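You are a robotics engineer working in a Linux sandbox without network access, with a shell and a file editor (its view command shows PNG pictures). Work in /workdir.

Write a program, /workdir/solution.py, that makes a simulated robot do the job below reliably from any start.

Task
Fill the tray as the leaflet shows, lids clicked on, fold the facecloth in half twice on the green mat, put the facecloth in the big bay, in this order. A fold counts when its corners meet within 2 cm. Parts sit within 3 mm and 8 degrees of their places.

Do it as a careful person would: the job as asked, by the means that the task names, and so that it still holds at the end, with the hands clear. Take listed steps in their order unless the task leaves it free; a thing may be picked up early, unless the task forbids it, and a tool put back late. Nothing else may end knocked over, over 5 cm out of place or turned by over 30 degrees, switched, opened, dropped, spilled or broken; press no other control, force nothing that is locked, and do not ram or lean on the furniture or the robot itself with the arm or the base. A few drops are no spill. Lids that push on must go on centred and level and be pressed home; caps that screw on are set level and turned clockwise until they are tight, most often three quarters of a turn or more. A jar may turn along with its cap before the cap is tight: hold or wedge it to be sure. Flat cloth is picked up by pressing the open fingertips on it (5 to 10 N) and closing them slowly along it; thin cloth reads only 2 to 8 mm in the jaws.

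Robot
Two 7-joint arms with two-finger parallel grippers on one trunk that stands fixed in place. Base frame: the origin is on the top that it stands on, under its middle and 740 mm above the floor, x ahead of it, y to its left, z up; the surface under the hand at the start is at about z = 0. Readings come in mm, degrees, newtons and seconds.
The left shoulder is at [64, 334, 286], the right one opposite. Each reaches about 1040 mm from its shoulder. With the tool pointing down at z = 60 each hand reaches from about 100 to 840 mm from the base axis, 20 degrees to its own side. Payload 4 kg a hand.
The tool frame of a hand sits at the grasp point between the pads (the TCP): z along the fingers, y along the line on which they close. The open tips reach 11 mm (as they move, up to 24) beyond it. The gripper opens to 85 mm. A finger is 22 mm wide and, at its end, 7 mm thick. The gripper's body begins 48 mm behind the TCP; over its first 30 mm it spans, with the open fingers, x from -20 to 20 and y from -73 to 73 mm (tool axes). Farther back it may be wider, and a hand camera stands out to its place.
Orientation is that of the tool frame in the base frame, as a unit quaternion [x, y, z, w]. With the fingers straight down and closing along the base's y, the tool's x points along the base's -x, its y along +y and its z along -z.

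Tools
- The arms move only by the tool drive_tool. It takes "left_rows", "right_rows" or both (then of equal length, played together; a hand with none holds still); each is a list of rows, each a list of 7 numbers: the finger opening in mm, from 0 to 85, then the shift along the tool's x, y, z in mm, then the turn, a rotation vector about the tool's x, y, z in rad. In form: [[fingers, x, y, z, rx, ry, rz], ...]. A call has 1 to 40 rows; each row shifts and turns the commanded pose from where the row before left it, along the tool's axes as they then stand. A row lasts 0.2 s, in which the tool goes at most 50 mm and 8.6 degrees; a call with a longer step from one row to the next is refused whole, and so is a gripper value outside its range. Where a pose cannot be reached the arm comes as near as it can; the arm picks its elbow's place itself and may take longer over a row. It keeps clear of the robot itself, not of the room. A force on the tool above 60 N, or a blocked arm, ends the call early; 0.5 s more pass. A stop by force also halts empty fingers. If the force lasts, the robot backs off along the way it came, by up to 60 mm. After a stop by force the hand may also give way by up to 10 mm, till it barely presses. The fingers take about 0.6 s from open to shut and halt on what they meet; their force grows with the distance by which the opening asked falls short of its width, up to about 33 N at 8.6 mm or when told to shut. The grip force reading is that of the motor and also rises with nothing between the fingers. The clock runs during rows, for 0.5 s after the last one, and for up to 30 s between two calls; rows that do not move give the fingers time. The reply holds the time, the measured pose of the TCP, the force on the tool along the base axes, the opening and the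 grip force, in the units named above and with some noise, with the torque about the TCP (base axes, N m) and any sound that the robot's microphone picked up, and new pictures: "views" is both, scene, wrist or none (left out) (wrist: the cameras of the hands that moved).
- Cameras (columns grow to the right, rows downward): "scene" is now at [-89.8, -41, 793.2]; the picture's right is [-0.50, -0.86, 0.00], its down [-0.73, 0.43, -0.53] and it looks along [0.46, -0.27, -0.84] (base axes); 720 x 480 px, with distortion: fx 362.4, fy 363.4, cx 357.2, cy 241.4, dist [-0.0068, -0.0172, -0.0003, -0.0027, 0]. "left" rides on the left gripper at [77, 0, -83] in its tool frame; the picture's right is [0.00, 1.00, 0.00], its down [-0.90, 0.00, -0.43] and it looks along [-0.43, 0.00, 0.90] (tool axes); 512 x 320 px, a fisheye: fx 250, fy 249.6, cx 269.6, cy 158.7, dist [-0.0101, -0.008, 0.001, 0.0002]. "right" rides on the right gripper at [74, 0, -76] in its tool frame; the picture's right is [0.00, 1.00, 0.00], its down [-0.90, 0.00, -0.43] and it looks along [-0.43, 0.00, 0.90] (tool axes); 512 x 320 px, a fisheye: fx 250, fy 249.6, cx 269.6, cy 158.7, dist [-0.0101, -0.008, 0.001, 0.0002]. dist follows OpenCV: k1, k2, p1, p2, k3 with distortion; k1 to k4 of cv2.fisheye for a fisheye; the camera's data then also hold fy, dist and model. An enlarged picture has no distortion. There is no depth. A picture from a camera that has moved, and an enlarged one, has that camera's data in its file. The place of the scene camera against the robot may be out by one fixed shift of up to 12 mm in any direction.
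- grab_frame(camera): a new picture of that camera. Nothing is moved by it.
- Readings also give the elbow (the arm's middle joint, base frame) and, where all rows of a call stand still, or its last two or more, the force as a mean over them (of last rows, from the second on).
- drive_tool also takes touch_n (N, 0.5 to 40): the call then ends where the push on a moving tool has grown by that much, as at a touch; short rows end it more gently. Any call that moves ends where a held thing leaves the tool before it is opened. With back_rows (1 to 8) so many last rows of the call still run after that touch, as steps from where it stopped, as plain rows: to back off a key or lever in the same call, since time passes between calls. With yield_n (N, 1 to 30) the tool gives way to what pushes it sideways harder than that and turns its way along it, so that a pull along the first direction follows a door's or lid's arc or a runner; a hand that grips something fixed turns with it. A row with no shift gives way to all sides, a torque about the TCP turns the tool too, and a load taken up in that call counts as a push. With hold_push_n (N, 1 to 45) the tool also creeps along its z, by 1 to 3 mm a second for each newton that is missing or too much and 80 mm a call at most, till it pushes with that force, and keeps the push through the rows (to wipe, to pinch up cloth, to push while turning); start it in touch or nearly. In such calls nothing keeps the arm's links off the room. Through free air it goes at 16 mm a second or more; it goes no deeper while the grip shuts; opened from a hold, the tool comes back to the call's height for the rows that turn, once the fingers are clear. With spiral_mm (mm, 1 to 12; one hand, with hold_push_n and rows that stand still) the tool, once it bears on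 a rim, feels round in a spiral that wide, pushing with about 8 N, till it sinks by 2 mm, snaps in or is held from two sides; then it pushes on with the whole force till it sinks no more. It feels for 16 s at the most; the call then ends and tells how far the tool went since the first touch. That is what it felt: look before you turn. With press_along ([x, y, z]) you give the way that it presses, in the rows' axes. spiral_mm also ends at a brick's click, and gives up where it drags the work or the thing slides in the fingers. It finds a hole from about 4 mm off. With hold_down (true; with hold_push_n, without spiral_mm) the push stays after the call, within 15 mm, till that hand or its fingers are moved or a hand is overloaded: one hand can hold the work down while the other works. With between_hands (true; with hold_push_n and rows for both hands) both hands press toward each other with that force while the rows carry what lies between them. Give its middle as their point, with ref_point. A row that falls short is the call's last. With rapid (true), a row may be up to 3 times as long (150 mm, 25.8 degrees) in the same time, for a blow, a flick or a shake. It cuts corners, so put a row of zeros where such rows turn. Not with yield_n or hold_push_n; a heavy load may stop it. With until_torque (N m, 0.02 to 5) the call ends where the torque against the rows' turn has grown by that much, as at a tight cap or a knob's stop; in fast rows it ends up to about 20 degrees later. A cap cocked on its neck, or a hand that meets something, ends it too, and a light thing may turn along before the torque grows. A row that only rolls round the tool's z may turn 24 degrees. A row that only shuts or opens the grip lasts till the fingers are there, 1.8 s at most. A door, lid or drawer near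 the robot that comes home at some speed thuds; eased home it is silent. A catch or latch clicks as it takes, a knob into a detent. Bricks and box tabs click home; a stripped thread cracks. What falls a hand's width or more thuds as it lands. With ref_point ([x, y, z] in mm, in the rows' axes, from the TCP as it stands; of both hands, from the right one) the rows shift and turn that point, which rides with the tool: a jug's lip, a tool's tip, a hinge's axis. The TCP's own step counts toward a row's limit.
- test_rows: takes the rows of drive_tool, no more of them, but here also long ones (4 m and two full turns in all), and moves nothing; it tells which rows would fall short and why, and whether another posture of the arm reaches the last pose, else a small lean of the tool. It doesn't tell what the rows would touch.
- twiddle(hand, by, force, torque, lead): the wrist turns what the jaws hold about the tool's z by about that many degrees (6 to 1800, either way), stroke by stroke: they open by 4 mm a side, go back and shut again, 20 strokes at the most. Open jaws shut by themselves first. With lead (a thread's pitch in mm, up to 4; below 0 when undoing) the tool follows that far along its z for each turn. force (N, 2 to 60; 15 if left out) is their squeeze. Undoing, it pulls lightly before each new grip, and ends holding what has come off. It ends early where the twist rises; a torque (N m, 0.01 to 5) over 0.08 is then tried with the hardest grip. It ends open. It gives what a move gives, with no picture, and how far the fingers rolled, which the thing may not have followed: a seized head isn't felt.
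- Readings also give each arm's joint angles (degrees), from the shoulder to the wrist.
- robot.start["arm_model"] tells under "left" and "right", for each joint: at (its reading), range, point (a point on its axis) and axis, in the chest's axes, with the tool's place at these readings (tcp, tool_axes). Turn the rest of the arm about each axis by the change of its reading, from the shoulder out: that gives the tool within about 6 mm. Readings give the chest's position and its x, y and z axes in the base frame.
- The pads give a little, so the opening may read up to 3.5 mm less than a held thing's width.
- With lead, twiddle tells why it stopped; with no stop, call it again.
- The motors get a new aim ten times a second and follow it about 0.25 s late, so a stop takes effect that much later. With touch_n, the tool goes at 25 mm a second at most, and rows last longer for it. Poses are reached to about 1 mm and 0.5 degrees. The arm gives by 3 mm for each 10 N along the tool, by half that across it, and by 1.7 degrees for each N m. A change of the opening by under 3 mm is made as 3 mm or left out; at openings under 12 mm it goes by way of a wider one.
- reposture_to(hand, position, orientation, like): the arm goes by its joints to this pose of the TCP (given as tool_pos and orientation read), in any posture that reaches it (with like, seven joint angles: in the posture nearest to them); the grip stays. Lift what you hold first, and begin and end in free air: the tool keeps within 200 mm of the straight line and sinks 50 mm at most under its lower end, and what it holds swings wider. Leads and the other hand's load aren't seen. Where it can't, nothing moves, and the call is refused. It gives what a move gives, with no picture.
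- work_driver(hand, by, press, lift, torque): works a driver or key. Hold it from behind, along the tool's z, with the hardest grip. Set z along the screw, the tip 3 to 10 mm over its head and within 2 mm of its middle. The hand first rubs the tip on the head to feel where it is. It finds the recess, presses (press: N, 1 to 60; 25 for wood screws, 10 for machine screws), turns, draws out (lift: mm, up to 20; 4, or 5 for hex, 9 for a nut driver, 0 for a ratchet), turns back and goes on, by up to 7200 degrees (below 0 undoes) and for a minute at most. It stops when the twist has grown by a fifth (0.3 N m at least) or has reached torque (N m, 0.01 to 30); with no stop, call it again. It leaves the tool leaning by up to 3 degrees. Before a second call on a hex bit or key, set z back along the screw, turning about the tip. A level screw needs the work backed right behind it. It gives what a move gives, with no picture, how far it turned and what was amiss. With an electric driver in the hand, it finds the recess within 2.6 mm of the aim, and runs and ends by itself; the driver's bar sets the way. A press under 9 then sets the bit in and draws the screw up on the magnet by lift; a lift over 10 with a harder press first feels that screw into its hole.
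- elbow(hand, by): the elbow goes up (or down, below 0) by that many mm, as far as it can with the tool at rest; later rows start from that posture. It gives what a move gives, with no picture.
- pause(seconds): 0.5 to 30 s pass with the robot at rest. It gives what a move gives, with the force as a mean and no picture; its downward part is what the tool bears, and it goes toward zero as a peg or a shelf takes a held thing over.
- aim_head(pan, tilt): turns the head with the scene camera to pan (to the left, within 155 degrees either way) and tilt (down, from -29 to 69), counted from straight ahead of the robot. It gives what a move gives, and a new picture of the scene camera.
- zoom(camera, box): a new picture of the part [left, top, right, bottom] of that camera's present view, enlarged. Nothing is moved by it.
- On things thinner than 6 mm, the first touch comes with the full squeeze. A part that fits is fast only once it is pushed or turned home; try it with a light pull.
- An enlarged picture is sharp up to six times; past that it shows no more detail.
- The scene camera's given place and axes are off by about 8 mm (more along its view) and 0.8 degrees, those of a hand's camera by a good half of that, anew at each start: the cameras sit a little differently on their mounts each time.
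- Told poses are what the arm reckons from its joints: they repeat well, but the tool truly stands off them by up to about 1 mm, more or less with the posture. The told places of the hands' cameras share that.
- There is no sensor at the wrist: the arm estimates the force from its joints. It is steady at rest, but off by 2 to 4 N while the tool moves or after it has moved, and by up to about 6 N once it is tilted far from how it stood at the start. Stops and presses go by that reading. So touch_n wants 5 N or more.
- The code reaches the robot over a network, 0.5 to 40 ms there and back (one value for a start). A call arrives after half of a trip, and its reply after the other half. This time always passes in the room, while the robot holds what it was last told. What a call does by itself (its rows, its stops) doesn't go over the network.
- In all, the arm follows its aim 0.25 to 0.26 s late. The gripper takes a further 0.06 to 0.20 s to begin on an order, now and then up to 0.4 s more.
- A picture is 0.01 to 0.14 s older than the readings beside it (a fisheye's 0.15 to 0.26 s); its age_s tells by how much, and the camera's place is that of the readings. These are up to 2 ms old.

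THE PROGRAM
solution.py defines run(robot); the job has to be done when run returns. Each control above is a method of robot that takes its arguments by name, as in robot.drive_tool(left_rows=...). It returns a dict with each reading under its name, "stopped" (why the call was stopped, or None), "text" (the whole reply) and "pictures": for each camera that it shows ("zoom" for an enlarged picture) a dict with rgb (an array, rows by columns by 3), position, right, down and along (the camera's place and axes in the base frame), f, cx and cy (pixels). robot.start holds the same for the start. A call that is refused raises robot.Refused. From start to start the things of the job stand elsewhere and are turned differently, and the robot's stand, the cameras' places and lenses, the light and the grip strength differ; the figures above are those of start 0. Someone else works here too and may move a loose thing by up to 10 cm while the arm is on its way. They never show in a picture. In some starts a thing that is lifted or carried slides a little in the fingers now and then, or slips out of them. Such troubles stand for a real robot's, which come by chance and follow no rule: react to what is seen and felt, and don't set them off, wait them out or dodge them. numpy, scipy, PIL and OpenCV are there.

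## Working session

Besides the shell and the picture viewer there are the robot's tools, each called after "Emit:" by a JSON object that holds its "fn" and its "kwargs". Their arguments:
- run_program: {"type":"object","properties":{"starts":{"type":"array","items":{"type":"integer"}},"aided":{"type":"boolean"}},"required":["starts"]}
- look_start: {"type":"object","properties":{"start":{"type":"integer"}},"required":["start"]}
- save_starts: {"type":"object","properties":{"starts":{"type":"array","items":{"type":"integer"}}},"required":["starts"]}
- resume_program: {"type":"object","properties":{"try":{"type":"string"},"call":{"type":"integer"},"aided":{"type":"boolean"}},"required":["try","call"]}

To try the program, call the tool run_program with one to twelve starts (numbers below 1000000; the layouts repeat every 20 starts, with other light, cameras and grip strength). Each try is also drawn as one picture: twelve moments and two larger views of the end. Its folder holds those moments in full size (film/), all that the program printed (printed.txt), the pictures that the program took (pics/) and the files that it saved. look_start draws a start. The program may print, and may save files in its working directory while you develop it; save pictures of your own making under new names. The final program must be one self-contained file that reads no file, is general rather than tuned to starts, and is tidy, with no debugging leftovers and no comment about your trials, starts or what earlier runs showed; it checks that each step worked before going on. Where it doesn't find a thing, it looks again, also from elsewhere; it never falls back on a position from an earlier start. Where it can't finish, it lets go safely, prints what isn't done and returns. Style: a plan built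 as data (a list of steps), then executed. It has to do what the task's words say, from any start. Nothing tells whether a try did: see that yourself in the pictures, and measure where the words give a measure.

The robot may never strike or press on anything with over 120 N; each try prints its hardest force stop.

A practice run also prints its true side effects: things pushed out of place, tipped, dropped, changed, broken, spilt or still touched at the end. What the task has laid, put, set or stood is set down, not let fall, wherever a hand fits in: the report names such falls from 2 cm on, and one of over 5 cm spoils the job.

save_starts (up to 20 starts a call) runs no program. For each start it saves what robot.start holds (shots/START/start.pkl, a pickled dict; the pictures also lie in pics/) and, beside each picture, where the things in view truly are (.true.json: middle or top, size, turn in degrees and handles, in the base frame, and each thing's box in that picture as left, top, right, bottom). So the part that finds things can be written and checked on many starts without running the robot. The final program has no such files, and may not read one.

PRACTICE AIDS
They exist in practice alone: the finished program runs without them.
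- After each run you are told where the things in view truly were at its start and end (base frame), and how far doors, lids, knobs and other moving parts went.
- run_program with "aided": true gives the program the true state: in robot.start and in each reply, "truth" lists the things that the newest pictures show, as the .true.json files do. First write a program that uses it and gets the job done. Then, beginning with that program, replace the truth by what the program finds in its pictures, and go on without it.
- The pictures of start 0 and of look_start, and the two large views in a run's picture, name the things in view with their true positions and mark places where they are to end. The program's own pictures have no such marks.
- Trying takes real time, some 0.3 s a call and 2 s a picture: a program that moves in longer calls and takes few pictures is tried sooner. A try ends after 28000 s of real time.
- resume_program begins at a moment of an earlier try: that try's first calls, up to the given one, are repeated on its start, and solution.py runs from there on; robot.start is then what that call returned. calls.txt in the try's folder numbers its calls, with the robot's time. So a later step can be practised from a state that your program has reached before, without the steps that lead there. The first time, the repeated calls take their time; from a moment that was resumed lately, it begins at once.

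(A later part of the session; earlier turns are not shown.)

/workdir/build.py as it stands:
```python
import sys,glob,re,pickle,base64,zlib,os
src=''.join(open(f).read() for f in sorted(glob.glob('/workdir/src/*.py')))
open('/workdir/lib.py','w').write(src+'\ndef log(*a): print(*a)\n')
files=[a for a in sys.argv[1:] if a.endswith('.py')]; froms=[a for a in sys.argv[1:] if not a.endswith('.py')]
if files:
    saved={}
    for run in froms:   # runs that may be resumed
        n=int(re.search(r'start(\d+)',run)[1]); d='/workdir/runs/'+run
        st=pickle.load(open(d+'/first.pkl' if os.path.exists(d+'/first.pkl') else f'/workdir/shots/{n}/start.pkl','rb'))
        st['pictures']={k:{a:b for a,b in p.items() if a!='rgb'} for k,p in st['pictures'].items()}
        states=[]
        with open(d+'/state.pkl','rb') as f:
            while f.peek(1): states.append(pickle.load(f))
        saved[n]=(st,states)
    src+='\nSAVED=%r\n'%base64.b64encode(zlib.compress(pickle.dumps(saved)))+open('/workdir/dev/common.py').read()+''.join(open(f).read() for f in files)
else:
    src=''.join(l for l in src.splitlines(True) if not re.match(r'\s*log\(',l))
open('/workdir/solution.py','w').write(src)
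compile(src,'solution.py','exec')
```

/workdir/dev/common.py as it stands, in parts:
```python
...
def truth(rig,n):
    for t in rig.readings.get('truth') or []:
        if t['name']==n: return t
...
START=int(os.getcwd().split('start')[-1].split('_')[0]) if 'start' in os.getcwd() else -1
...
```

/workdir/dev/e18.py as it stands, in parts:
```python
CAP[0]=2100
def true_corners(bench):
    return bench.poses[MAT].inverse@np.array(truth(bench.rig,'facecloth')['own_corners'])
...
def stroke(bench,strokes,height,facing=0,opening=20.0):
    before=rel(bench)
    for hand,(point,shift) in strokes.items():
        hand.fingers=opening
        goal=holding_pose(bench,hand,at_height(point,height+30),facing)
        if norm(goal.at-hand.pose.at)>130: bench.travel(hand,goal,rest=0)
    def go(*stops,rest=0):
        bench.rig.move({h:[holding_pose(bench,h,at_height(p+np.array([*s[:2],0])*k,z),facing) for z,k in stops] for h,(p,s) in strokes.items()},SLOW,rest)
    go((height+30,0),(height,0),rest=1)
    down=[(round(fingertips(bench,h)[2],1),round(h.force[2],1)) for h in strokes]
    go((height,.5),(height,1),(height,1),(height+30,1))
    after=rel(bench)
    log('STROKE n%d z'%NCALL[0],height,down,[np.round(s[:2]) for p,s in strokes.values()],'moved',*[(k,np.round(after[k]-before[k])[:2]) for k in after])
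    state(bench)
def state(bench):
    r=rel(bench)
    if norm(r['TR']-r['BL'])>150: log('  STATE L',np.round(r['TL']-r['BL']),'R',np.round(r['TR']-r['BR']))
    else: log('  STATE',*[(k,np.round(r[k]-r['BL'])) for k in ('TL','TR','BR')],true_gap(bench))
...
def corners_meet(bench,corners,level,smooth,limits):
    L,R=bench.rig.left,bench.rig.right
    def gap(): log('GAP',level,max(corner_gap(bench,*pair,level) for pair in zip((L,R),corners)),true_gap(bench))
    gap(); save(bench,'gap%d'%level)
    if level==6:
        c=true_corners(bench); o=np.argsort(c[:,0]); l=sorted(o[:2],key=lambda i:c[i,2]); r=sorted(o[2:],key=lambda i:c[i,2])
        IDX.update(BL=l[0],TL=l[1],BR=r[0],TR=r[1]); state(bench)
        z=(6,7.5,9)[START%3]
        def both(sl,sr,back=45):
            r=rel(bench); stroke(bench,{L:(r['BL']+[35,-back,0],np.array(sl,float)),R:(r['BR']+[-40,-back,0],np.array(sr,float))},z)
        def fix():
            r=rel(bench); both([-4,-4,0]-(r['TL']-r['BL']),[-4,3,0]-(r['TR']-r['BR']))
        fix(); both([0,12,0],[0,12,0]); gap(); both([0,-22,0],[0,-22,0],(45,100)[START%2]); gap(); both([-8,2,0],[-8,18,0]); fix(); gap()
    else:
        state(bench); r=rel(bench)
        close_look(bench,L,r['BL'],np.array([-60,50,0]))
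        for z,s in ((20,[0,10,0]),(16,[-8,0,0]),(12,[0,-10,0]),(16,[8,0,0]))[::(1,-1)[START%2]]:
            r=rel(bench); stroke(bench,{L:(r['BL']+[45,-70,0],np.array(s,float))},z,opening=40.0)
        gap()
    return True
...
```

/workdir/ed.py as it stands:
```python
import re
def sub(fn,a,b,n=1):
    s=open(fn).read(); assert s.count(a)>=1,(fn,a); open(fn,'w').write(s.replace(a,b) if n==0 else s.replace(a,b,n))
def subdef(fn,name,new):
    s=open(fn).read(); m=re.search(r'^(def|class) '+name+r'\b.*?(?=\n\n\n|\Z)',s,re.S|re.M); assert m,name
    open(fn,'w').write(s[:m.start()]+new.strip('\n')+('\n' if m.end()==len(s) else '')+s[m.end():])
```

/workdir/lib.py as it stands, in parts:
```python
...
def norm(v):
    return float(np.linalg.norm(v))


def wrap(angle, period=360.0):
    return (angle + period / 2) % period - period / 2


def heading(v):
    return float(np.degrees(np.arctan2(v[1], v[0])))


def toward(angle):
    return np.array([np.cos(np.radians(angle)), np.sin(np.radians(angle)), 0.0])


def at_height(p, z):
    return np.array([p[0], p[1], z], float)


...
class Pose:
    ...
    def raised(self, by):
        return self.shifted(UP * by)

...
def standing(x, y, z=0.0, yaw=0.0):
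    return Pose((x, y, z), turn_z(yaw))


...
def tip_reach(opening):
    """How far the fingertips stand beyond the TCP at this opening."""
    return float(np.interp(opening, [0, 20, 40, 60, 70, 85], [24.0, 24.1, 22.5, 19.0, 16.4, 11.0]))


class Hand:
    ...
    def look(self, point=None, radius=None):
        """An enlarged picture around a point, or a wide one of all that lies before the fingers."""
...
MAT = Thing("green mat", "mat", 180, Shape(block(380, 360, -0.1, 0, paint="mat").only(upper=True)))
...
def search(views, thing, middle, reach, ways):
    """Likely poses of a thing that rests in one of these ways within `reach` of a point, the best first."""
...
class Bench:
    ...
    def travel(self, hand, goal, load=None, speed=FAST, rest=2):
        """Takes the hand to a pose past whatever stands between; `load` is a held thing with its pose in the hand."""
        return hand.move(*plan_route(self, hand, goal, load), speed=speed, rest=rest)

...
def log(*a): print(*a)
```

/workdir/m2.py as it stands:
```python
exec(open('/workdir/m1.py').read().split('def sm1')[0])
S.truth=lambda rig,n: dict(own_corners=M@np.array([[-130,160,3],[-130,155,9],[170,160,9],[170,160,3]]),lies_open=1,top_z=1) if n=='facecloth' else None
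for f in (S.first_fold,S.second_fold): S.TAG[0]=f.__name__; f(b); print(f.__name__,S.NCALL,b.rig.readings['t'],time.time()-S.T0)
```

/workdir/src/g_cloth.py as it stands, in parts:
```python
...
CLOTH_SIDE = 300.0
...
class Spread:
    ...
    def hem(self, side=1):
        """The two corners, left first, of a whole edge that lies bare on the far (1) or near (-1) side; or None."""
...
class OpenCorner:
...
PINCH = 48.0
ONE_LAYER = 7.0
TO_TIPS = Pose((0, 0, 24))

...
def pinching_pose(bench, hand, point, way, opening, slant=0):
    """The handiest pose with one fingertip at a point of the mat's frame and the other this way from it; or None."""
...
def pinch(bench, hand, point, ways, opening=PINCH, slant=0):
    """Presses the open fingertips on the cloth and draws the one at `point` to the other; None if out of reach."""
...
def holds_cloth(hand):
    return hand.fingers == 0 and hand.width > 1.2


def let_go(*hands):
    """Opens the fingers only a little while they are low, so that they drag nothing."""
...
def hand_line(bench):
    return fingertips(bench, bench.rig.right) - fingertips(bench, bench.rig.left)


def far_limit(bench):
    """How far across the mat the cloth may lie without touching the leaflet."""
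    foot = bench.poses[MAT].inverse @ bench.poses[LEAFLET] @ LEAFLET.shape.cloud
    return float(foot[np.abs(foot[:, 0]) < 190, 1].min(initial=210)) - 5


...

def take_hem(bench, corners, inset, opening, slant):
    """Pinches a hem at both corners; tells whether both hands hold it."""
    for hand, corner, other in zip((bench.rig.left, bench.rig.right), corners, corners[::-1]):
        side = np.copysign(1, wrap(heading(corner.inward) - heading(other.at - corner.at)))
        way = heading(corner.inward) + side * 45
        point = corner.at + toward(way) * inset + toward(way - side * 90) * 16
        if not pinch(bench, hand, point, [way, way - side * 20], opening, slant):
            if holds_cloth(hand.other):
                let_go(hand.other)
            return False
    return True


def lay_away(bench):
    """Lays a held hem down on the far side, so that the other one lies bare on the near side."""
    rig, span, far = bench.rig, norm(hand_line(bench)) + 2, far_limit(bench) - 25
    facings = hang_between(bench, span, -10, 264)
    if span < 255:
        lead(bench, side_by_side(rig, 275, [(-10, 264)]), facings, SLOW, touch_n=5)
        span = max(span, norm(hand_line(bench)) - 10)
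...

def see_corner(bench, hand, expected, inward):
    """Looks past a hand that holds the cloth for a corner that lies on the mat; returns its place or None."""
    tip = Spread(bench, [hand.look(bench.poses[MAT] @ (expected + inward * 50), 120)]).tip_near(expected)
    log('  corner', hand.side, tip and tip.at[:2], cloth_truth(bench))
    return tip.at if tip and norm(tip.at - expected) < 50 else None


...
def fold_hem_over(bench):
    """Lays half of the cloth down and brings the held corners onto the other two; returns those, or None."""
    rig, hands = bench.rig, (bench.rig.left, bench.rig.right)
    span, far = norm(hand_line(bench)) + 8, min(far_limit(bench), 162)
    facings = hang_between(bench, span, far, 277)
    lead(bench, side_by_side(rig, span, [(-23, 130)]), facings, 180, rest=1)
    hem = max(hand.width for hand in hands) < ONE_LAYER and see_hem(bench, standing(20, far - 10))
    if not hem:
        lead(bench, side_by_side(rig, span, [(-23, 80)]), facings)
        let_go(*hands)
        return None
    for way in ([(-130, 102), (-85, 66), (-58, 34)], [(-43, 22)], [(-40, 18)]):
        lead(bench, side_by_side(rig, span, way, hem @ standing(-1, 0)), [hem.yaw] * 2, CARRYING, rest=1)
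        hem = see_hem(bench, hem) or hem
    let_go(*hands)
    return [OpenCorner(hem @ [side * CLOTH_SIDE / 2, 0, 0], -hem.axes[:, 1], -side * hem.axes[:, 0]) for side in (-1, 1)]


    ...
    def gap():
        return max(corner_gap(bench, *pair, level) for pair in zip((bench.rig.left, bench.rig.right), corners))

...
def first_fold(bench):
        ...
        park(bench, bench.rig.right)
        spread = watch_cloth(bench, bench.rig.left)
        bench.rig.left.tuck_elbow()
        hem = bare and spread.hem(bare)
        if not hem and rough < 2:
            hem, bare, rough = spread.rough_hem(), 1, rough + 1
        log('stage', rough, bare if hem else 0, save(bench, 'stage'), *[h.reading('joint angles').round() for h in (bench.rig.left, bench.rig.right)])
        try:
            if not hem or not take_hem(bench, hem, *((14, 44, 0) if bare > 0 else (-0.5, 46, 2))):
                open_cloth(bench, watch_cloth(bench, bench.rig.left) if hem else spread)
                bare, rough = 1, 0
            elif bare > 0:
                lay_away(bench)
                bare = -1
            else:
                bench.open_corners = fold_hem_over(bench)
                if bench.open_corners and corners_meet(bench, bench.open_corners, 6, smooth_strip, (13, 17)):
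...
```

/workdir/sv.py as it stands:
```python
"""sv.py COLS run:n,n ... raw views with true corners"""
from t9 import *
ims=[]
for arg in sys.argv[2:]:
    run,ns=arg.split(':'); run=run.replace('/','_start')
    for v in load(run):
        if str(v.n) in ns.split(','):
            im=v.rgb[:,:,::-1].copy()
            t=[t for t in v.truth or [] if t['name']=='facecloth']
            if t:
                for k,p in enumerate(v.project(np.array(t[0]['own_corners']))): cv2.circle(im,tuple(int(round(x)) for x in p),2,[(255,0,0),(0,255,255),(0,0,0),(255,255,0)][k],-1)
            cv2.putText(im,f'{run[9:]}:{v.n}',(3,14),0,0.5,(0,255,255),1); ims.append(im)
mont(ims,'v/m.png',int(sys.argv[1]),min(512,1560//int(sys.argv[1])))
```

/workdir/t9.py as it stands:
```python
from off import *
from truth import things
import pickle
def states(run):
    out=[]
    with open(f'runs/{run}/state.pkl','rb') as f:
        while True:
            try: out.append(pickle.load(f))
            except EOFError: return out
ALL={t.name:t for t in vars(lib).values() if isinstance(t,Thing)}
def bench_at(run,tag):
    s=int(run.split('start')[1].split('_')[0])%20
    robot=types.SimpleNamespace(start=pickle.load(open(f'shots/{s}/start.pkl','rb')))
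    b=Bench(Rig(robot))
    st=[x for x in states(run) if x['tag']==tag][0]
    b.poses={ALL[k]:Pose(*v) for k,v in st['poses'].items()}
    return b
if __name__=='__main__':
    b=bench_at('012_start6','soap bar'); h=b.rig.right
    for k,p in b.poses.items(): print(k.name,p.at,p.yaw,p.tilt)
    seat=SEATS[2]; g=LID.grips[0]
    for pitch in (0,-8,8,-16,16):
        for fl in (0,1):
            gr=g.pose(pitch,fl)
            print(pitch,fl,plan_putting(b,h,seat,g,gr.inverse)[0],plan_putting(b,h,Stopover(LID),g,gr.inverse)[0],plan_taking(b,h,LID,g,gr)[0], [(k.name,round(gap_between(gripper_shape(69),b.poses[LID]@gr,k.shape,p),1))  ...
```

```bash
cd /workdir; python3 fc.py 033 | awk '{a[$2]=$0} END{for(k in a) print a[k]}' | sort | cut -c5-; python3 cl.py 033_start147 033_start150 033_start144 033_start145| cut -c1-200 | sed 's/GAP.*//'
```

```text
144 f1 L  -4   2 R  -5  11 | w 9.2 held TR  60  -3 BR  68 -16 | TL  -5   2 TR -17   3 BR  -4  -1 z 13 20 max 17 meas 12 | TL  -3   1 TR  -8   0 BR   6  -4 max 15 meas 14
145 f1 L  -2  13 R  -4   6 | w 7.5 held TR  40  22 BR  84   1 | TL  -3  15 TR   6  24 BR  21  21 z 5 18 max 29 meas 23 | TL   5  15 TR  15  22 BR  35  17 max 39 meas 32
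146 f1 L   1   9 R   0   9 | w 7.7 held TR  65  14 BR  76   1 | TL   1   8 TR  -5  17 BR  14  14 z 12 21 max 20 meas 18 | TL   0   9 TR   1  17 BR  22  14 max 26 meas 22
148 f1 L  -2   6 R  -0   9 | w 8.3 held TR  65   6 BR  72  -3 | TL  -2   6 TR  -9  12 BR  10   8 z 14 20 max 19 meas 16 | TL   0   5 TR   0   8 BR  19   8 max 21 meas 19
149 f1 L   3   5 R   3  10 | w 7.0 held TR  66   5 BR  70  -7 | TL   2   6 TR  -9   8 BR  12   2 z 15 21 max 22 meas 21 | TL   4   6 TR  -7   8 BR  21   5 max 28 meas 25
150 f1 L  -9 -66 R  14 -53 | w 8.8 held TR   5 -21 BR  78  44 | TL  -7 -69 TR  -3 -20 BR  47  51 z 14 3 max 132 meas 14 | TL   6 -70 TR   1 -27 BR  37  48 max 122 meas 15
151 f1 L  -2   6 R  -5   8 | w 8.5 held TR  69   6 BR  83 -29 | TL  -3   5 TR -16   3 BR  77   3 z 13 31 max 93 meas 58 | TL  -3   6 TR -13   5 BR   2   2 max 15 meas 15
152 f1 L  -5   4 R  -7   7 | w 9.3 held TR  53   7 BR  67  -7 | TL  -6   7 TR  -2   8 BR   8   6 z 16 24 max 14 meas 12 | TL   3   6 TR   5   5 BR  20   6 max 21 meas 21
153 f1 L  -1   7 R   1  12 | w 8.4 held TR  70   9 BR  76  -3 | TL  -2   7 TR  -8  15 BR  11  13 z 14 20 max 19 meas 16 | TL  -1   7 TR  -1  12 BR  16   4 max 19 meas 16
154 f1 L  -0   9 R   1   9 | w 8.4 held TR  69  13 BR  71   5 | TL   1  10 TR  -4  15 BR  16  13 z 15 20 max 21 meas 19 | TL   1  10 TR   1  14 BR  20   7 max 21 meas 21
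155 f1 L  -0   6 R   2   5 | w 7.0 held TR  66   5 BR  68  -1 | TL  -0   6 TR -13   6 BR   8   5 z 15 22 max 21 meas 20 | TL   5   8 TR -11   6 BR  17   8 max 28 meas 26
== 033_start147 
 see27 .23 S0 PL w7.2 0:25 > >  | see34 .47 PR w6.4 2:26 > > 
 see45 .31 PL w4.4 0:46 > > lay334 >  | see56 .55 PL w4.0 3:28 > >short39short39 lay255 > 
 see68 .51 S1 PL w6.0 0:21 PR w8.4 2:30 > > >  | see84 .45 S-1 PL w6.0 0:8 
 see92 .45 PR w8.8 3:59  | see102 .43 PL w7.2 0:19 > > 
 see109 .56 PR w4.8 2:18 > >  | see120 .34 PL w8.4 0:41 > > lay334 > 
 see131 .39 PL w6.4 3:20 > >short53short53 lay228 >  | see143 .36 S0 
 see147 .36 PL w8.8 0:17 > >  | see154 .39 PR w7.6 2:26 > > 
 see165 .39 PL w9.6 0:70 > > lay331 >  | see176 .28 PL w8.4 1:20 > >short48short49 lay236 > 
 see189 .38 S0 PR w4.8 0:19 > >  | see197 .43 PL w4.8 2:80 if time.time()-T0>CAP[0]: raise TimeoutError TimeoutError END 555.5 2106.47
== 033_start150 
 see27 .23 S0 PL w6.8 0:64 > >  | see34 .39 PR w7.9 2:28 > > 
 see45 .35 PL w10.3 1:40 > >short74short77 lay183 >  | see56 .31 PL w0.0 0:40 
 see64 .32 PL w0.0 0:40  | see72 .32 PL w0.4 0:43 
 see85 .37 S0 PR w4.3 3:20 > >  | see93 .45 PL w7.6 1:47 > > lay334 > 
 see104 .54 PL w4.3 2:28 > >short48short49 lay236 >  | see117 .55 S1 PL w4.3 1:18 PR w4.0 0:22 > > > 
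 see132 .55 S-1 PL w4.0 2:9 PR w4.3 3:17 > > > > > 
== 033_start144 
 see28 .23 S0 PL w6.3 0:58 > >  | see35 .54 PR w7.0 2:18 > > 
 see47 .58 PL w5.2 0:83 > >short27short27 lay280 >  | see58 .47 PL w4.8 3:25 > >short38short40 lay255 > 
 see70 .71 S1 PL w6.3 0:21 PR w4.4 3:19 > >  | see86 .68 S-1 PL w7.0 1:15 PR w4.4 2:17 > > > 
 see101 .73 S1 PL w6.3 0:21 PR w4.4 3:20 > >  | see116 .74 S-1 PL w6.3 1:15 PR w4.4 2:17 > > > > > 
== 033_start145 
 see28 .24 S0 PL w8.4 0:14 > >  | see35 .38 PR w10.7 2:22 > > 
 see46 .41 PL w6.7 1:53 > > lay327 >  | see57 .31 PL w7.5 3:55 > >short58short59 lay216 > 
 see69 .47 S0 PR w4.1 3:18 > >  | see77 .54 PL w6.4 1:74 > > lay333 > 
 see88 .51 PL w10.7 0:19 > >short32short33 lay268 >  | see101 .74 S1 PL w4.3 1:20 PR w6.1 2:18 > > 
 see115 .73 S-1 PL w6.1 0:11 PR w6.7 3:6 > > > > > 
```

```bash
cd /workdir && cat > fe.py <<'EOF'
"""fold-2 pinch geometry against the truth"""
import sys,re,glob,numpy as np,itertools
def T(l):
    m=re.search(r'T(\[\[.*?\]\])',l); return np.array(eval(m[1]),float) if m else None
rows=[]
for f in sorted(sum((glob.glob(f'runs/{r}*/log.txt') for r in sys.argv[1:]),[])):
    L=open(f).read().split('\n'); seen=set()
    for i,l in enumerate(L):
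        if not l.startswith('GAP 12'): continue
        j=max(k for k in range(i) if L[k].startswith('  led') and len(re.findall(r'\b[lr](\d):(\d+)',L[k]))==2 and int(re.findall(r'\b[lr](\d):(\d+)',L[k])[0][1])<50); g=re.findall(r'\b[lr](\d):(\d+)',L[j])
        tl,tr=int(g[0][0]),int(g[1][0]); bl=(2*tl-tr)%4; br=(2*tr-tl)%4
        p=max(k for k in range(i) if L[k].startswith('  pinch'))
        if p in seen: continue
        seen.add(p)
        c0=next(T(L[k]) for k in range(p-1,0,-1) if T(L[k]) is not None); c1=next(T(L[k]) for k in range(i,0,-1) if T(L[k]) is not None)
        x=(c0[br]-c0[bl])[:2]; x/=np.linalg.norm(x); R=np.array([x,[-x[1],x[0]]])
        pt=lambda l:np.array(re.search(r'\[(.*?)\]',l)[1].split(),float)
        k=next(k for k in range(p,i) if L[k].startswith('  corner'))
        if 'None' in L[k][:20]: continue
        cs=pt(L[k]); P=R@(pt(L[p])-c0[br,:2]); ref=R@(cs-c1[bl,:2]); end=58.5 if '029' in f else 56.5
        B=R@(c1[br,:2]-cs); Tr=R@(c1[tr,:2]-cs)
        rows.append((P[0],f"{f[5:8]} {f.split('start')[1][:3]} p-BR {P[0]:3.0f} {P[1]+60:3.0f} TR-BR {(R@(c0[tr]-c0[br])[:2])[0]:3.0f} t {float(L[p-1].split()[1]):4.1f} w {re.search(r' w (\S+)',L[p])[1]} cz BR {T(L[p])[br,2]:2.0f} TR {T(L[p])[tr,2]:2.0f} ref-BL {ref[0]:3.0f} {ref[1]:3.0f} | BR-ref {B[0]:3.0f} {B[1]:3.0f} (y+p {B[1]+P[1]+60:3.0f}) TR-ref {Tr[0]:3.0f}"))
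for _,r in sorted(rows): print(r)
EOF
python3 fe.py 029 032 033; grep -n -A12 "^def second_fold" src_bak_029/g_cloth.py | tail -7
```

```text
032 138 p-BR   1   1 TR-BR -15 t  0.6 w 6.3 cz BR 25 TR 42 ref-BL -15 -10 | BR-ref  12  -5 (y+p  -4) TR-ref   0
033 148 p-BR   2  -2 TR-BR  -0 t  0.3 w 8.3 cz BR 24 TR 36 ref-BL  -7   4 | BR-ref  17   2 (y+p   0) TR-ref  -2
032 132 p-BR   2   3 TR-BR -12 t  0.2 w 7.9 cz BR  8 TR 30 ref-BL  -6  -1 | BR-ref   0  -6 (y+p  -4) TR-ref -14
029 104 p-BR   3   2 TR-BR -13 t  0.5 w 7.6 cz BR  4 TR 26 ref-BL -15  -4 | BR-ref  16  -4 (y+p  -2) TR-ref   9
032 140 p-BR   3   2 TR-BR  -6 t  0.4 w 8.4 cz BR 20 TR 36 ref-BL  -6  -9 | BR-ref   7  -6 (y+p  -4) TR-ref  -7
029 107 p-BR   3   2 TR-BR -12 t  0.1 w 8.5 cz BR 11 TR 30 ref-BL -12  -3 | BR-ref   4   0 (y+p   2) TR-ref -10
029 117 p-BR   3   2 TR-BR -11 t  0.6 w 7.6 cz BR 12 TR 30 ref-BL  -9   1 | BR-ref  17  -1 (y+p   1) TR-ref   8
032 140 p-BR   3  -4 TR-BR   2 t  0.2 w 8.1 cz BR 17 TR 23 ref-BL  -4   3 | BR-ref  19   6 (y+p   2) TR-ref  -8
032 135 p-BR   3   1 TR-BR -15 t -0.1 w 8.1 cz BR  3 TR 28 ref-BL -14 -17 | BR-ref  10  -5 (y+p  -4) TR-ref   3
032 143 p-BR   3   2 TR-BR -13 t  0.5 w 7.0 cz BR  7 TR 34 ref-BL  -9  -8 | BR-ref  13  -5 (y+p  -3) TR-ref   2
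029 105 p-BR   3  -1 TR-BR  -5 t  1.5 w 8.9 cz BR  3 TR 18 ref-BL  -7  -2 | BR-ref   2  -1 (y+p  -1) TR-ref  -1
033 153 p-BR   3   1 TR-BR   1 t  0.5 w 8.4 cz BR 19 TR 45 ref-BL  -7   6 | BR-ref  18   4 (y+p   5) TR-ref  -0
029 102 p-BR   3   2 TR-BR -15 t  0.5 w 8.4 cz BR 20 TR 29 ref-BL  -4   3 | BR-ref   9  -3 (y+p  -1) TR-ref   6
029 112 p-BR   4   0 TR-BR -14 t  0.6 w 8.1 cz BR  3 TR 29 ref-BL -13   2 | BR-ref  23   2 (y+p   2) TR-ref   8
032 142 p-BR   4   0 TR-BR  -8 t  0.8 w 9.2 cz BR 19 TR 36 ref-BL  -8  -1 | BR-ref  14   2 (y+p   3) TR-ref   1
033 144 p-BR   4   3 TR-BR  -5 t  0.3 w 9.2 cz BR 15 TR 34 ref-BL -11   1 | BR-ref   6  -2 (y+p   1) TR-ref  -6
029 101 p-BR   4   2 TR-BR -12 t  0.7 w 8.4 cz BR  3 TR 40 ref-BL -11  -0 | BR-ref   2  -5 (y+p  -3) TR-ref  -7
033 151 p-BR   4   1 TR-BR  -5 t  0.5 w 8.5 cz BR  3 TR  5 ref-BL  -8   4 | BR-ref  72  -1 (y+p   0) TR-ref  39
032 136 p-BR   4   1 TR-BR  -7 t  0.1 w 7.6 cz BR  7 TR 13 ref-BL  -6   3 | BR-ref   4  -2 (y+p  -1) TR-ref  -5
029 110 p-BR   4  -2 TR-BR  -3 t  0.9 w 8.1 cz BR  7 TR 42 ref-BL -12   8 | BR-ref   2  -1 (y+p  -3) TR-ref  -8
033 154 p-BR   5   1 TR-BR   1 t  0.3 w 8.4 cz BR 16 TR 21 ref-BL  -3   9 | BR-ref  18   1 (y+p   1) TR-ref  -2
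033 152 p-BR   5   2 TR-BR  -7 t  0.4 w 9.3 cz BR 15 TR 31 ref-BL -14   3 | BR-ref  21   1 (y+p   3) TR-ref  10
033 155 p-BR   5  -6 TR-BR   2 t  0.5 w 7.0 cz BR 23 TR 29 ref-BL  -6   3 | BR-ref  14   2 (y+p  -4) TR-ref  -8
033 146 p-BR   6  -5 TR-BR   0 t  0.4 w 7.7 cz BR  9 TR 38 ref-BL  -5   7 | BR-ref  20   7 (y+p   3) TR-ref   1
029 115 p-BR   6   4 TR-BR  -1 t  0.6 w 8.3 cz BR 11 TR 26 ref-BL  -3  -1 | BR-ref  19  -6 (y+p  -2) TR-ref   2
033 145 p-BR   8   4 TR-BR  -4 t  0.4 w 7.5 cz BR  3 TR 36 ref-BL -10  15 | BR-ref  30   7 (y+p  11) TR-ref  16
033 149 p-BR   8   6 TR-BR   3 t  0.5 w 7.0 cz BR 10 TR 28 ref-BL  -6   5 | BR-ref  18  -3 (y+p   3) TR-ref  -3
033 150 p-BR  14 -54 TR-BR  14 t  5.2 w 8.8 cz BR  3 TR 28 ref-BL   7   1 | BR-ref  38  47 (y+p  -7) TR-ref -12
568-    if not pinch(bench, right, hem @ [length + 2, -60, 0], [hem.yaw + 180], 52, 5):
569-        raise Slipped
570-    facing = facing_of(bench, right)
571-    for way in ([(length - 66, 50), (length - 110, 94), (150, 106), (98, 77)], [(58, 34)]):
572-        lead(bench, {right: hem @ [(x, -60, z) for x, z in way]}, [facing], CARRYING, rest=1)
573-        start = see_corner(bench, right, hem.at, toward(hem.yaw - 20))
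574-        hem = hem if start is None else standing(*start, hem.yaw)
```

```bash
cd /workdir && for s in 144 148 151 152; do echo -n "033/$s:"; grep "corner right" runs/033_start$s/log.txt | tail -2 | grep -o " n[0-9]*" | tr -d ' n' | tr '\n' ','; echo -n " "; done > /tmp/args; python3 sv.py 4 $(cat /tmp/args)
```

```text
(no output)
```

View /workdir/v/m.png

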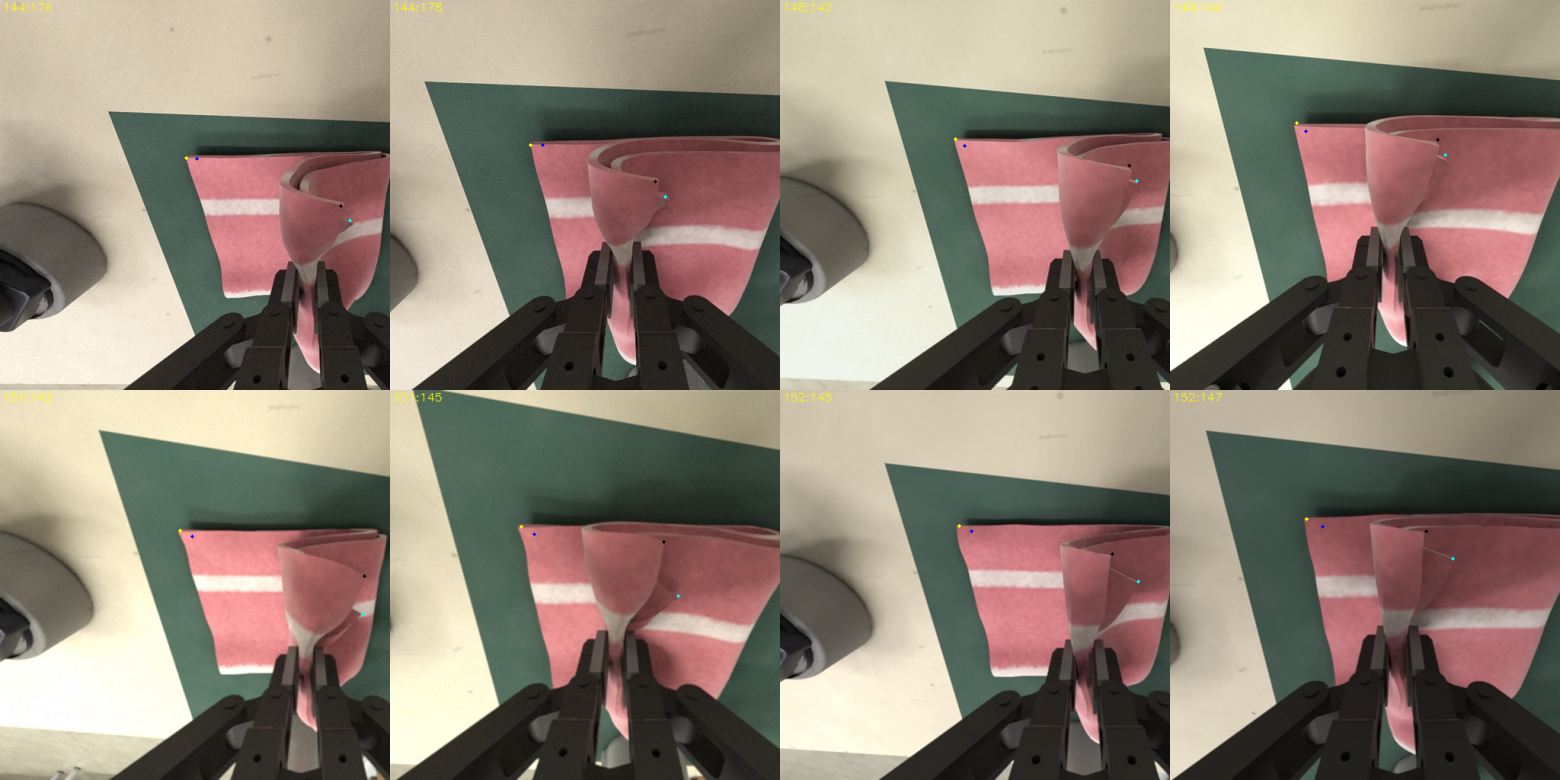

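```bash
cd /workdir && for s in 144 146 148 149 152 153 154 155; do echo -n "033/$s:"; n=$(grep "GAP 12" runs/033_start$s/log.txt | head -1 | grep -o " n[0-9]*" | tr -d ' n'); echo -n "$((n+2)) "; done > /tmp/args; python3 sv.py 4 $(cat /tmp/args)
```

```text
(no output)
```

View /workdir/v/m.png

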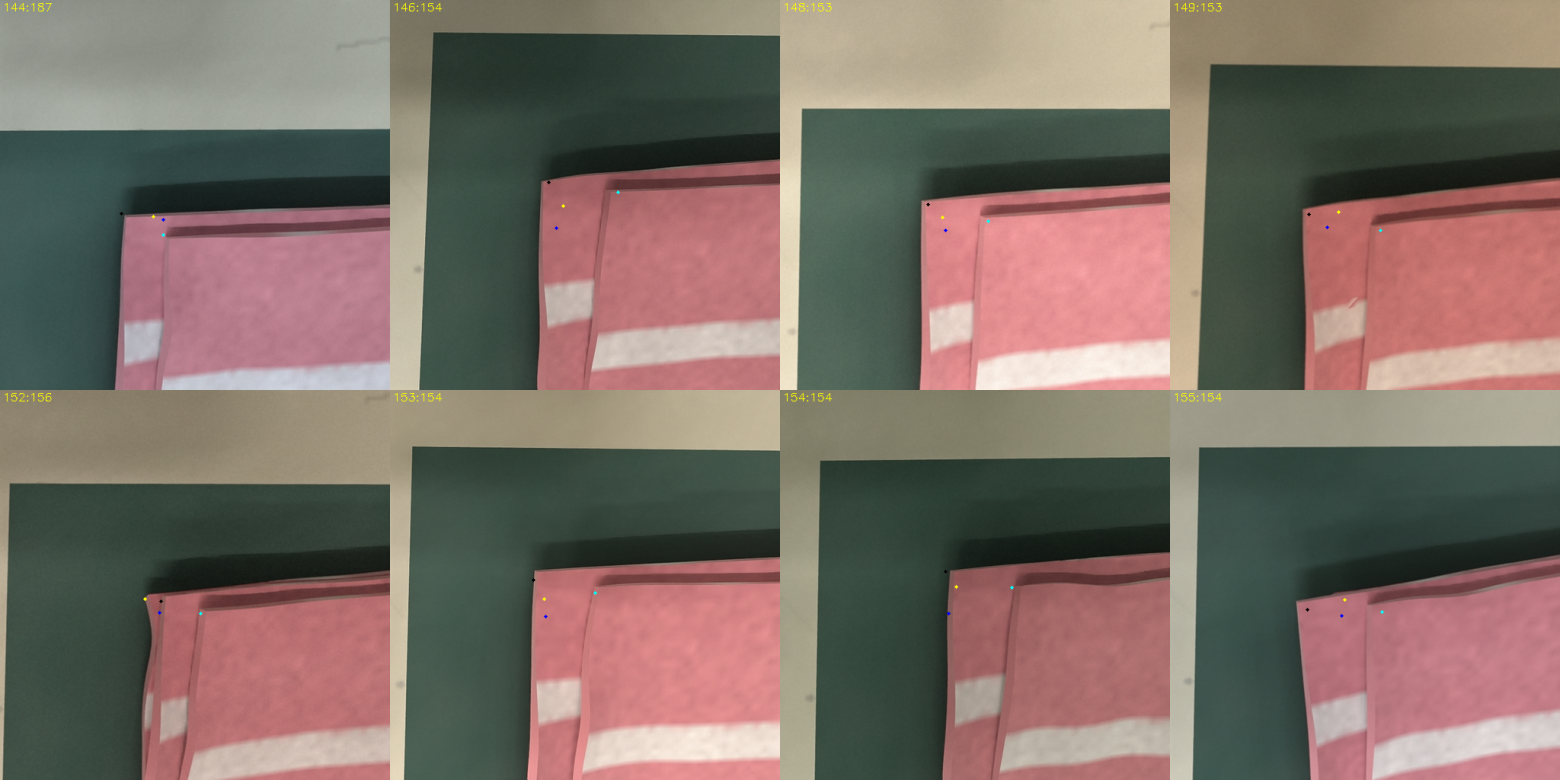

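```bash
cd /workdir && cat > ff.py <<'EOF'
"""open_cloth attempts"""
import sys,re,glob,numpy as np
rows=[]
for f in sorted(sum((glob.glob(f'runs/{r}*/log.txt') for r in sys.argv[1:]),[])):
    L=open(f).read().split('\n'); st=[i for i,l in enumerate(L) if l.startswith('stage')]; first=True
    for a,b in zip(st,st[1:]):
        lays=[k for k in range(a,b) if L[k].startswith('  lay ')]
        if len(lays)<2: continue
        def g(k):
            k=max(q for q in range(k) if L[q].startswith('  led')); w=re.findall(r'\(([\d.]+), \d+\)',L[k]); c=re.findall(r'\b[lr](\d):(\d+)',L[k])
            return w,c
        (w1,c1),(w2,c2)=g(lays[-2]),g(lays[-1])
        if len(c2)<2 or len(c1)<2: continue
        sees=[re.search(r'area (\S+)',L[k])[1] for k in range(a,b) if L[k].startswith('  see')]
        rel=lambda c:(int(c[0][0])-int(c[1][0]))%4
        rows.append((float(sees[-1]),f"{f.split('start')[1][:3]}{'*' if first else ' '} R w{w2[1]} d{c2[1][1]} | edge {rel(c1)}:{c1[0][1]} w{w1[0]} s{L[lays[-2]].split()[2][:3]} | L {rel(c2)}:{c2[0][1]} w{w2[0]} s{L[lays[-1]].split()[2][:3]} {' '.join(sees[-3:])}")); first=False
for _,r in sorted(rows): print(r.replace(' 0.',' .'))
EOF
python3 ff.py 029 032 033
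```

```text
140* R w8.1 d98 | edge 2:58 w4.1 s263 | L 3:19 w4.1 s284 .32 .40 .32
143  R w3.8 d16 | edge 3:98 w8.0 s212 | L 3:57 w6.4 s239 .36 .28 .32
133  R w2.2 d38 | edge 2:52 w6.7 s334 | L 1:27 w8.9 s232 .46 .46 .33
138* R w4.5 d26 | edge 2:65 w6.6 s285 | L 1:20 w4.9 s203 .36 .35 .33
106  R w4.3 d16 | edge 2:91 w8.4 s264 | L 3:19 w7.9 s224 .40 .42 .34
119* R w6.4 d37 | edge 1:42 w10.4 s162 | L 2:21 w7.6 s276 .29 .26 .34
104* R w3.9 d31 | edge 1:68 w10.4 s250 | L 1:72 w7.6 s284 .34 .35 .35
106* R w4.3 d18 | edge 2:87 w7.2 s323 | L 3:28 w4.3 s196 .51 .33 .35
133* R w6.7 d22 | edge 2:68 w8.1 s333 | L 1:17 w8.1 s243 .36 .34 .36
137* R w3.9 d33 | edge 2:84 w7.0 s245 | L 1:9 w11.3 s224 .48 .36 .36
147  R w4.8 d20 | edge 2:44 w7.6 s334 | L 1:22 w6.4 s228 .35 .40 .36
147  R w6.4 d36 | edge 2:71 w8.8 s331 | L 3:21 w8.0 s236 .41 .29 .36
110* R w4.4 d16 | edge 2:41 w7.3 s335 | L 3:21 w4.4 s242 .45 .34 .37
135  R w3.1 d36 | edge 2:24 w3.6 s335 | L 1:7 w6.4 s220 .33 .54 .37
141  R w6.8 d37 | edge 1:133 w3.6 s161 | L 3:21 w4.4 s284 .27 .47 .38
112* R w5.6 d24 | edge 2:83 w8.4 s285 | L 2:170 w2.8 s220 .42 .36 .39
140  R w4.1 d22 | edge 3:13 w9.2 s162 | L 1:76 w5.9 s284 .37 .31 .39
137  R w3.1 d26 | edge 2:58 w5.5 s334 | L 1:9 w8.6 s259 .49 .48 .40
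112  R w4.3 d20 | edge 1:96 w8.4 s269 | L 2:24 w7.8 s335 .39 .40 .41
143  R w3.8 d110 | edge 2:50 w6.1 s206 | L 1:24 w4.8 s280 .27 .46 .41
133  R w7.8 d86 | edge 2:75 w8.5 s240 | L 3:17 w3.7 s314 .34 .31 .43
145* R w4.3 d19 | edge 3:70 w4.3 s327 | L 3:79 w6.7 s216 .42 .32 .47
138  R w3.5 d15 | edge 2:37 w5.9 s335 | L 0:121 w5.6 s130 .46 .48 .48
107* R w5.5 d21 | edge 2:80 w4.5 s311 | L 3:21 w4.0 s257 .36 .44 .51
147* R w4.0 d24 | edge 2:52 w4.0 s334 | L 1:29 w4.0 s255 .33 .58 .51
100  R w3.9 d17 | edge 2:63 w7.3 s325 | L 3:15 w4.4 s243 .35 .51 .55
150* R w4.3 d19 | edge 2:44 w4.8 s334 | L 3:22 w4.0 s236 .46 .56 .55
140  R w4.1 d17 | edge 2:63 w7.3 s321 | L 1:39 w4.3 s237 .44 .51 .56
106  R w7.2 d34 | edge 2:66 w5.3 s319 | L 3:34 w4.3 s256 .40 .45 .60
148* R w5.1 d46 | edge 2:75 w5.1 s313 | L 3:22 w6.4 s263 .36 .37 .60
139  R w4.5 d17 | edge 2:76 w3.5 s334 | L 1:20 w4.5 s234 .53 .40 .62
137  R w4.3 d19 | edge 2:63 w10.9 s301 | L 3:30 w4.3 s251 .42 .39 .63
141  R w4.0 d20 | edge 2:82 w6.8 s265 | L 1:19 w4.4 s243 .35 .36 .63
152* R w5.1 d16 | edge 2:90 w9.3 s288 | L 3:29 w3.6 s190 .41 .34 .64
106  R w4.3 d17 | edge 2:80 w4.1 s334 | L 1:20 w4.3 s235 .50 .39 .65
139  R w5.2 d23 | edge 2:48 w6.3 s297 | L 1:25 w3.5 s211 .33 .41 .65
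141  R w6.8 d21 | edge 2:84 w4.8 s318 | L 1:20 w4.4 s261 .52 .46 .65
100* R w4.4 d26 | edge 2:77 w3.9 s303 | L 3:23 w3.6 s215 .38 .34 .66
119  R w4.1 d35 | edge 2:81 w4.8 s291 | L 1:21 w4.1 s217 .44 .42 .66
102* R w3.9 d31 | edge 2:75 w4.8 s334 | L 3:31 w3.9 s238 .52 .38 .67
115* R w2.9 d23 | edge 3:103 w4.8 s196 | L 1:33 w4.0 s206 .30 .46 .67
104  R w4.8 d19 | edge 2:89 w4.8 s325 | L 3:18 w4.5 s237 .39 .43 .69
146* R w4.1 d20 | edge 2:77 w4.8 s334 | L 3:31 w4.1 s251 .56 .34 .69
149* R w3.5 d20 | edge 2:78 w4.5 s333 | L 3:25 w4.5 s255 .62 .37 .69
154* R w4.2 d20 | edge 2:95 w4.6 s333 | L 3:16 w6.8 s249 .57 .39 .69
135* R w3.6 d30 | edge 2:77 w4.8 s331 | L 1:20 w5.9 s267 .41 .44 .70
136* R w4.0 d20 | edge 2:76 w4.8 s334 | L 3:29 w4.3 s255 .64 .36 .70
144* R w4.4 d20 | edge 2:84 w4.8 s280 | L 3:29 w4.4 s255 .63 .49 .70
155* R w3.8 d20 | edge 2:75 w4.5 s334 | L 3:32 w3.8 s256 .64 .37 .70
101* R w3.7 d27 | edge 2:102 w4.0 s307 | L 3:16 w6.5 s236 .48 .50 .71
105* R w4.3 d22 | edge 2:79 w5.3 s334 | L 3:15 w4.3 s247 .49 .38 .71
133  R w4.1 d21 | edge 2:34 w7.0 s334 | L 3:26 w4.4 s251 .33 .42 .71
135  R w6.4 d32 | edge 2:98 w5.3 s317 | L 1:22 w3.9 s206 .49 .36 .71
139* R w6.3 d25 | edge 2:22 w7.7 s196 | L 1:22 w4.5 s212 .30 .47 .71
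140  R w3.5 d37 | edge 2:51 w4.3 s309 | L 3:33 w3.2 s241 .36 .36 .71
142* R w6.3 d19 | edge 2:83 w5.9 s333 | L 3:31 w4.3 s258 .46 .41 .71
153* R w5.3 d20 | edge 2:80 w4.3 s334 | L 3:21 w6.8 s251 .55 .36 .71
110  R w2.3 d51 | edge 2:65 w3.9 s334 | L 3:19 w3.9 s287 .43 .61 .72
132* R w3.6 d22 | edge 2:55 w6.5 s334 | L 1:25 w4.0 s254 .49 .41 .72
133  R w4.1 d37 | edge 2:78 w10.0 s320 | L 1:20 w8.1 s265 .37 .44 .72
143* R w3.5 d20 | edge 2:80 w4.5 s333 | L 3:24 w4.5 s252 .65 .35 .72
151* R w4.1 d20 | edge 2:83 w5.1 s334 | L 3:29 w5.4 s244 .61 .37 .72
101  R w6.5 d15 | edge 2:78 w3.1 s323 | L 1:17 w4.0 s228 .42 .46 .73
112  R w4.0 d20 | edge 1:93 w7.1 s301 | L 3:29 w4.0 s247 .41 .63 .73
117* R w4.0 d18 | edge 2:60 w4.8 s324 | L 3:17 w4.0 s240 .46 .43 .73
135  R w3.6 d22 | edge 2:93 w8.4 s303 | L 1:19 w3.6 s204 .44 .34 .73
145  R w3.5 d19 | edge 2:72 w5.2 s333 | L 1:22 w10.7 s268 .60 .55 .73
140  R w4.1 d21 | edge 2:34 w4.3 s335 | L 3:54 w3.5 s220 .45 .46 .74
138  R w3.8 d18 | edge 2:79 w3.1 s333 | L 3:20 w3.8 s273 .49 .60 .75
141* R w4.4 d21 | edge 2:80 w4.4 s334 | L 3:19 w6.1 s239 .68 .37 .75
```

```bash
cd /workdir && cat > a.py <<'EOF'
from ed import *
g='src/g_cloth.py'
subdef(g,'take_hem','''
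def take_hem(bench, corners, inset, opening, slant):
    """Pinches a hem at both corners, each after a close look; tells whether both hands hold it."""
    for hand, corner, other in zip((bench.rig.left, bench.rig.right), corners, corners[::-1]):
        side = np.copysign(1, wrap(heading(corner.inward) - heading(other.at - corner.at)))
        way = heading(corner.inward) + side * 45
        aside = toward(way - side * 90) * CORNER_MARGIN
        above = pinching_pose(bench, hand, corner.at + toward(way) * inset + aside, way, opening, slant)
        at = corner.at
        if above:
            hand.fingers = opening
            bench.travel(hand, above.raised(70), rest=1)
            at = see_corner(bench, hand, corner.at, corner.inward)
        if at is None or not pinch(bench, hand, at + toward(way) * inset + aside, [way, way - side * 20], opening, slant):
            if holds_cloth(hand.other):
                let_go(hand.other)
            return False
    return True
''')
sub(g,"ONE_LAYER = 7.0\n","ONE_LAYER = 7.5\nCORNER_MARGIN = 16.0\n")
sub(g,"else (-0.5, 46, 2))","else (2, 46, 2))")
sub(g,"span, far = norm(hand_line(bench)) + 8, min(far_limit(bench), 162)","span, far = CLOTH_SIDE - 2 * CORNER_MARGIN + 2, min(far_limit(bench), 162)")
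sub(g,"hem @ standing(-1, 0))","hem @ standing(-6.5, -7))")
sub(g,"def see_corner(bench, hand, expected, inward):","def see_corner(bench, hand, expected, inward, level=5.0):")
sub(g,"(expected + inward * 50), 120)]).tip_near","(expected + inward * 50), 120)], level).tip_near")
sub(g,"toward(hem.yaw - 20))\n","toward(hem.yaw - 20), 11)\n        log('  spine', right.look(bench.poses[MAT] @ hem @ [140, -50, 10], 110).n)\n")
EOF
python3 a.py; for s in 144 146 148 149 151 152 153 154 155; do grep -B30 -m1 "^GAP 6" runs/033_start$s/log.txt | grep "pinch" | tail -2 | cut -c9-32 | tr '\n' ' '; echo; done
```

```text
left [-101.7 -9.4] way 9 right [162.7 6.5] way 91 
left [-110.5 -11.] way 9 right [149.2 -16.2] way  
left [-112. -12.5] way 9 right [155. -10.4] way 9 
left [-106.7 -15.8] way  right [152.8 -15.6] way  
left [-96.3 -10.8] way 9 right [168.1 0.8] way 95 
left [-104.6 -13.2] way  right [161.4 -8.1] way 9 
left [-112. -12.8] way 8 right [154.1 -12.6] way  
left [-111.9 -14.1] way  right [153.4 -14.9] way  
left [-111.4 -9.5] way 9 right [150.7 -12.2] way  
```

```bash
cd /workdir && python3 - <<'EOF'
from ed import *
sub('src/g_cloth.py',"2 * CORNER_MARGIN + 2, min","2 * CORNER_MARGIN, min")
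s=open('dev/e18.py').read()
a=s.index("        z=(6,7.5,9)"); b=s.index("    return True\ndef run")
s=s[:a]+'''        if true_corners(bench)[:,1].min()<100: return False
    else:
        state(bench); c=corners[0]
        z=(19,22,25)[START%3]; back=(16,24)[START%2]
        def roll(by,side=0):
            r=rel(bench); spine=at_height((r['BL']+r['BR'])/2,0)+c.to_spine*146
            stroke(bench,{L:(spine-c.to_spine*back+c.along_hem*75,c.to_spine*by+c.along_hem*side)},z,opening=60.0); log('  top',truth(bench.rig,'facecloth')['top_z'])
        roll(-10); gap(); roll(10); roll(0,6); r=rel(bench); roll(-3-(r['BR']-r['BL'])@c.to_spine,-6); gap()
'''+s[b:]
s=s.replace("CAP[0]=2100","CAP[0]=1750").replace("    go((height+30,0)","    height-=24-tip_reach(opening)\n    go((height+30,0)")
open('dev/e19.py','w').write(s)
EOF
python3 build.py dev/e19.py && timeout 500 python3 m2.py
```

```text
first_fold [100] 190.99999999999991 6.989621162414551
second_fold [132] 251.69999999999982 8.829086303710938
```

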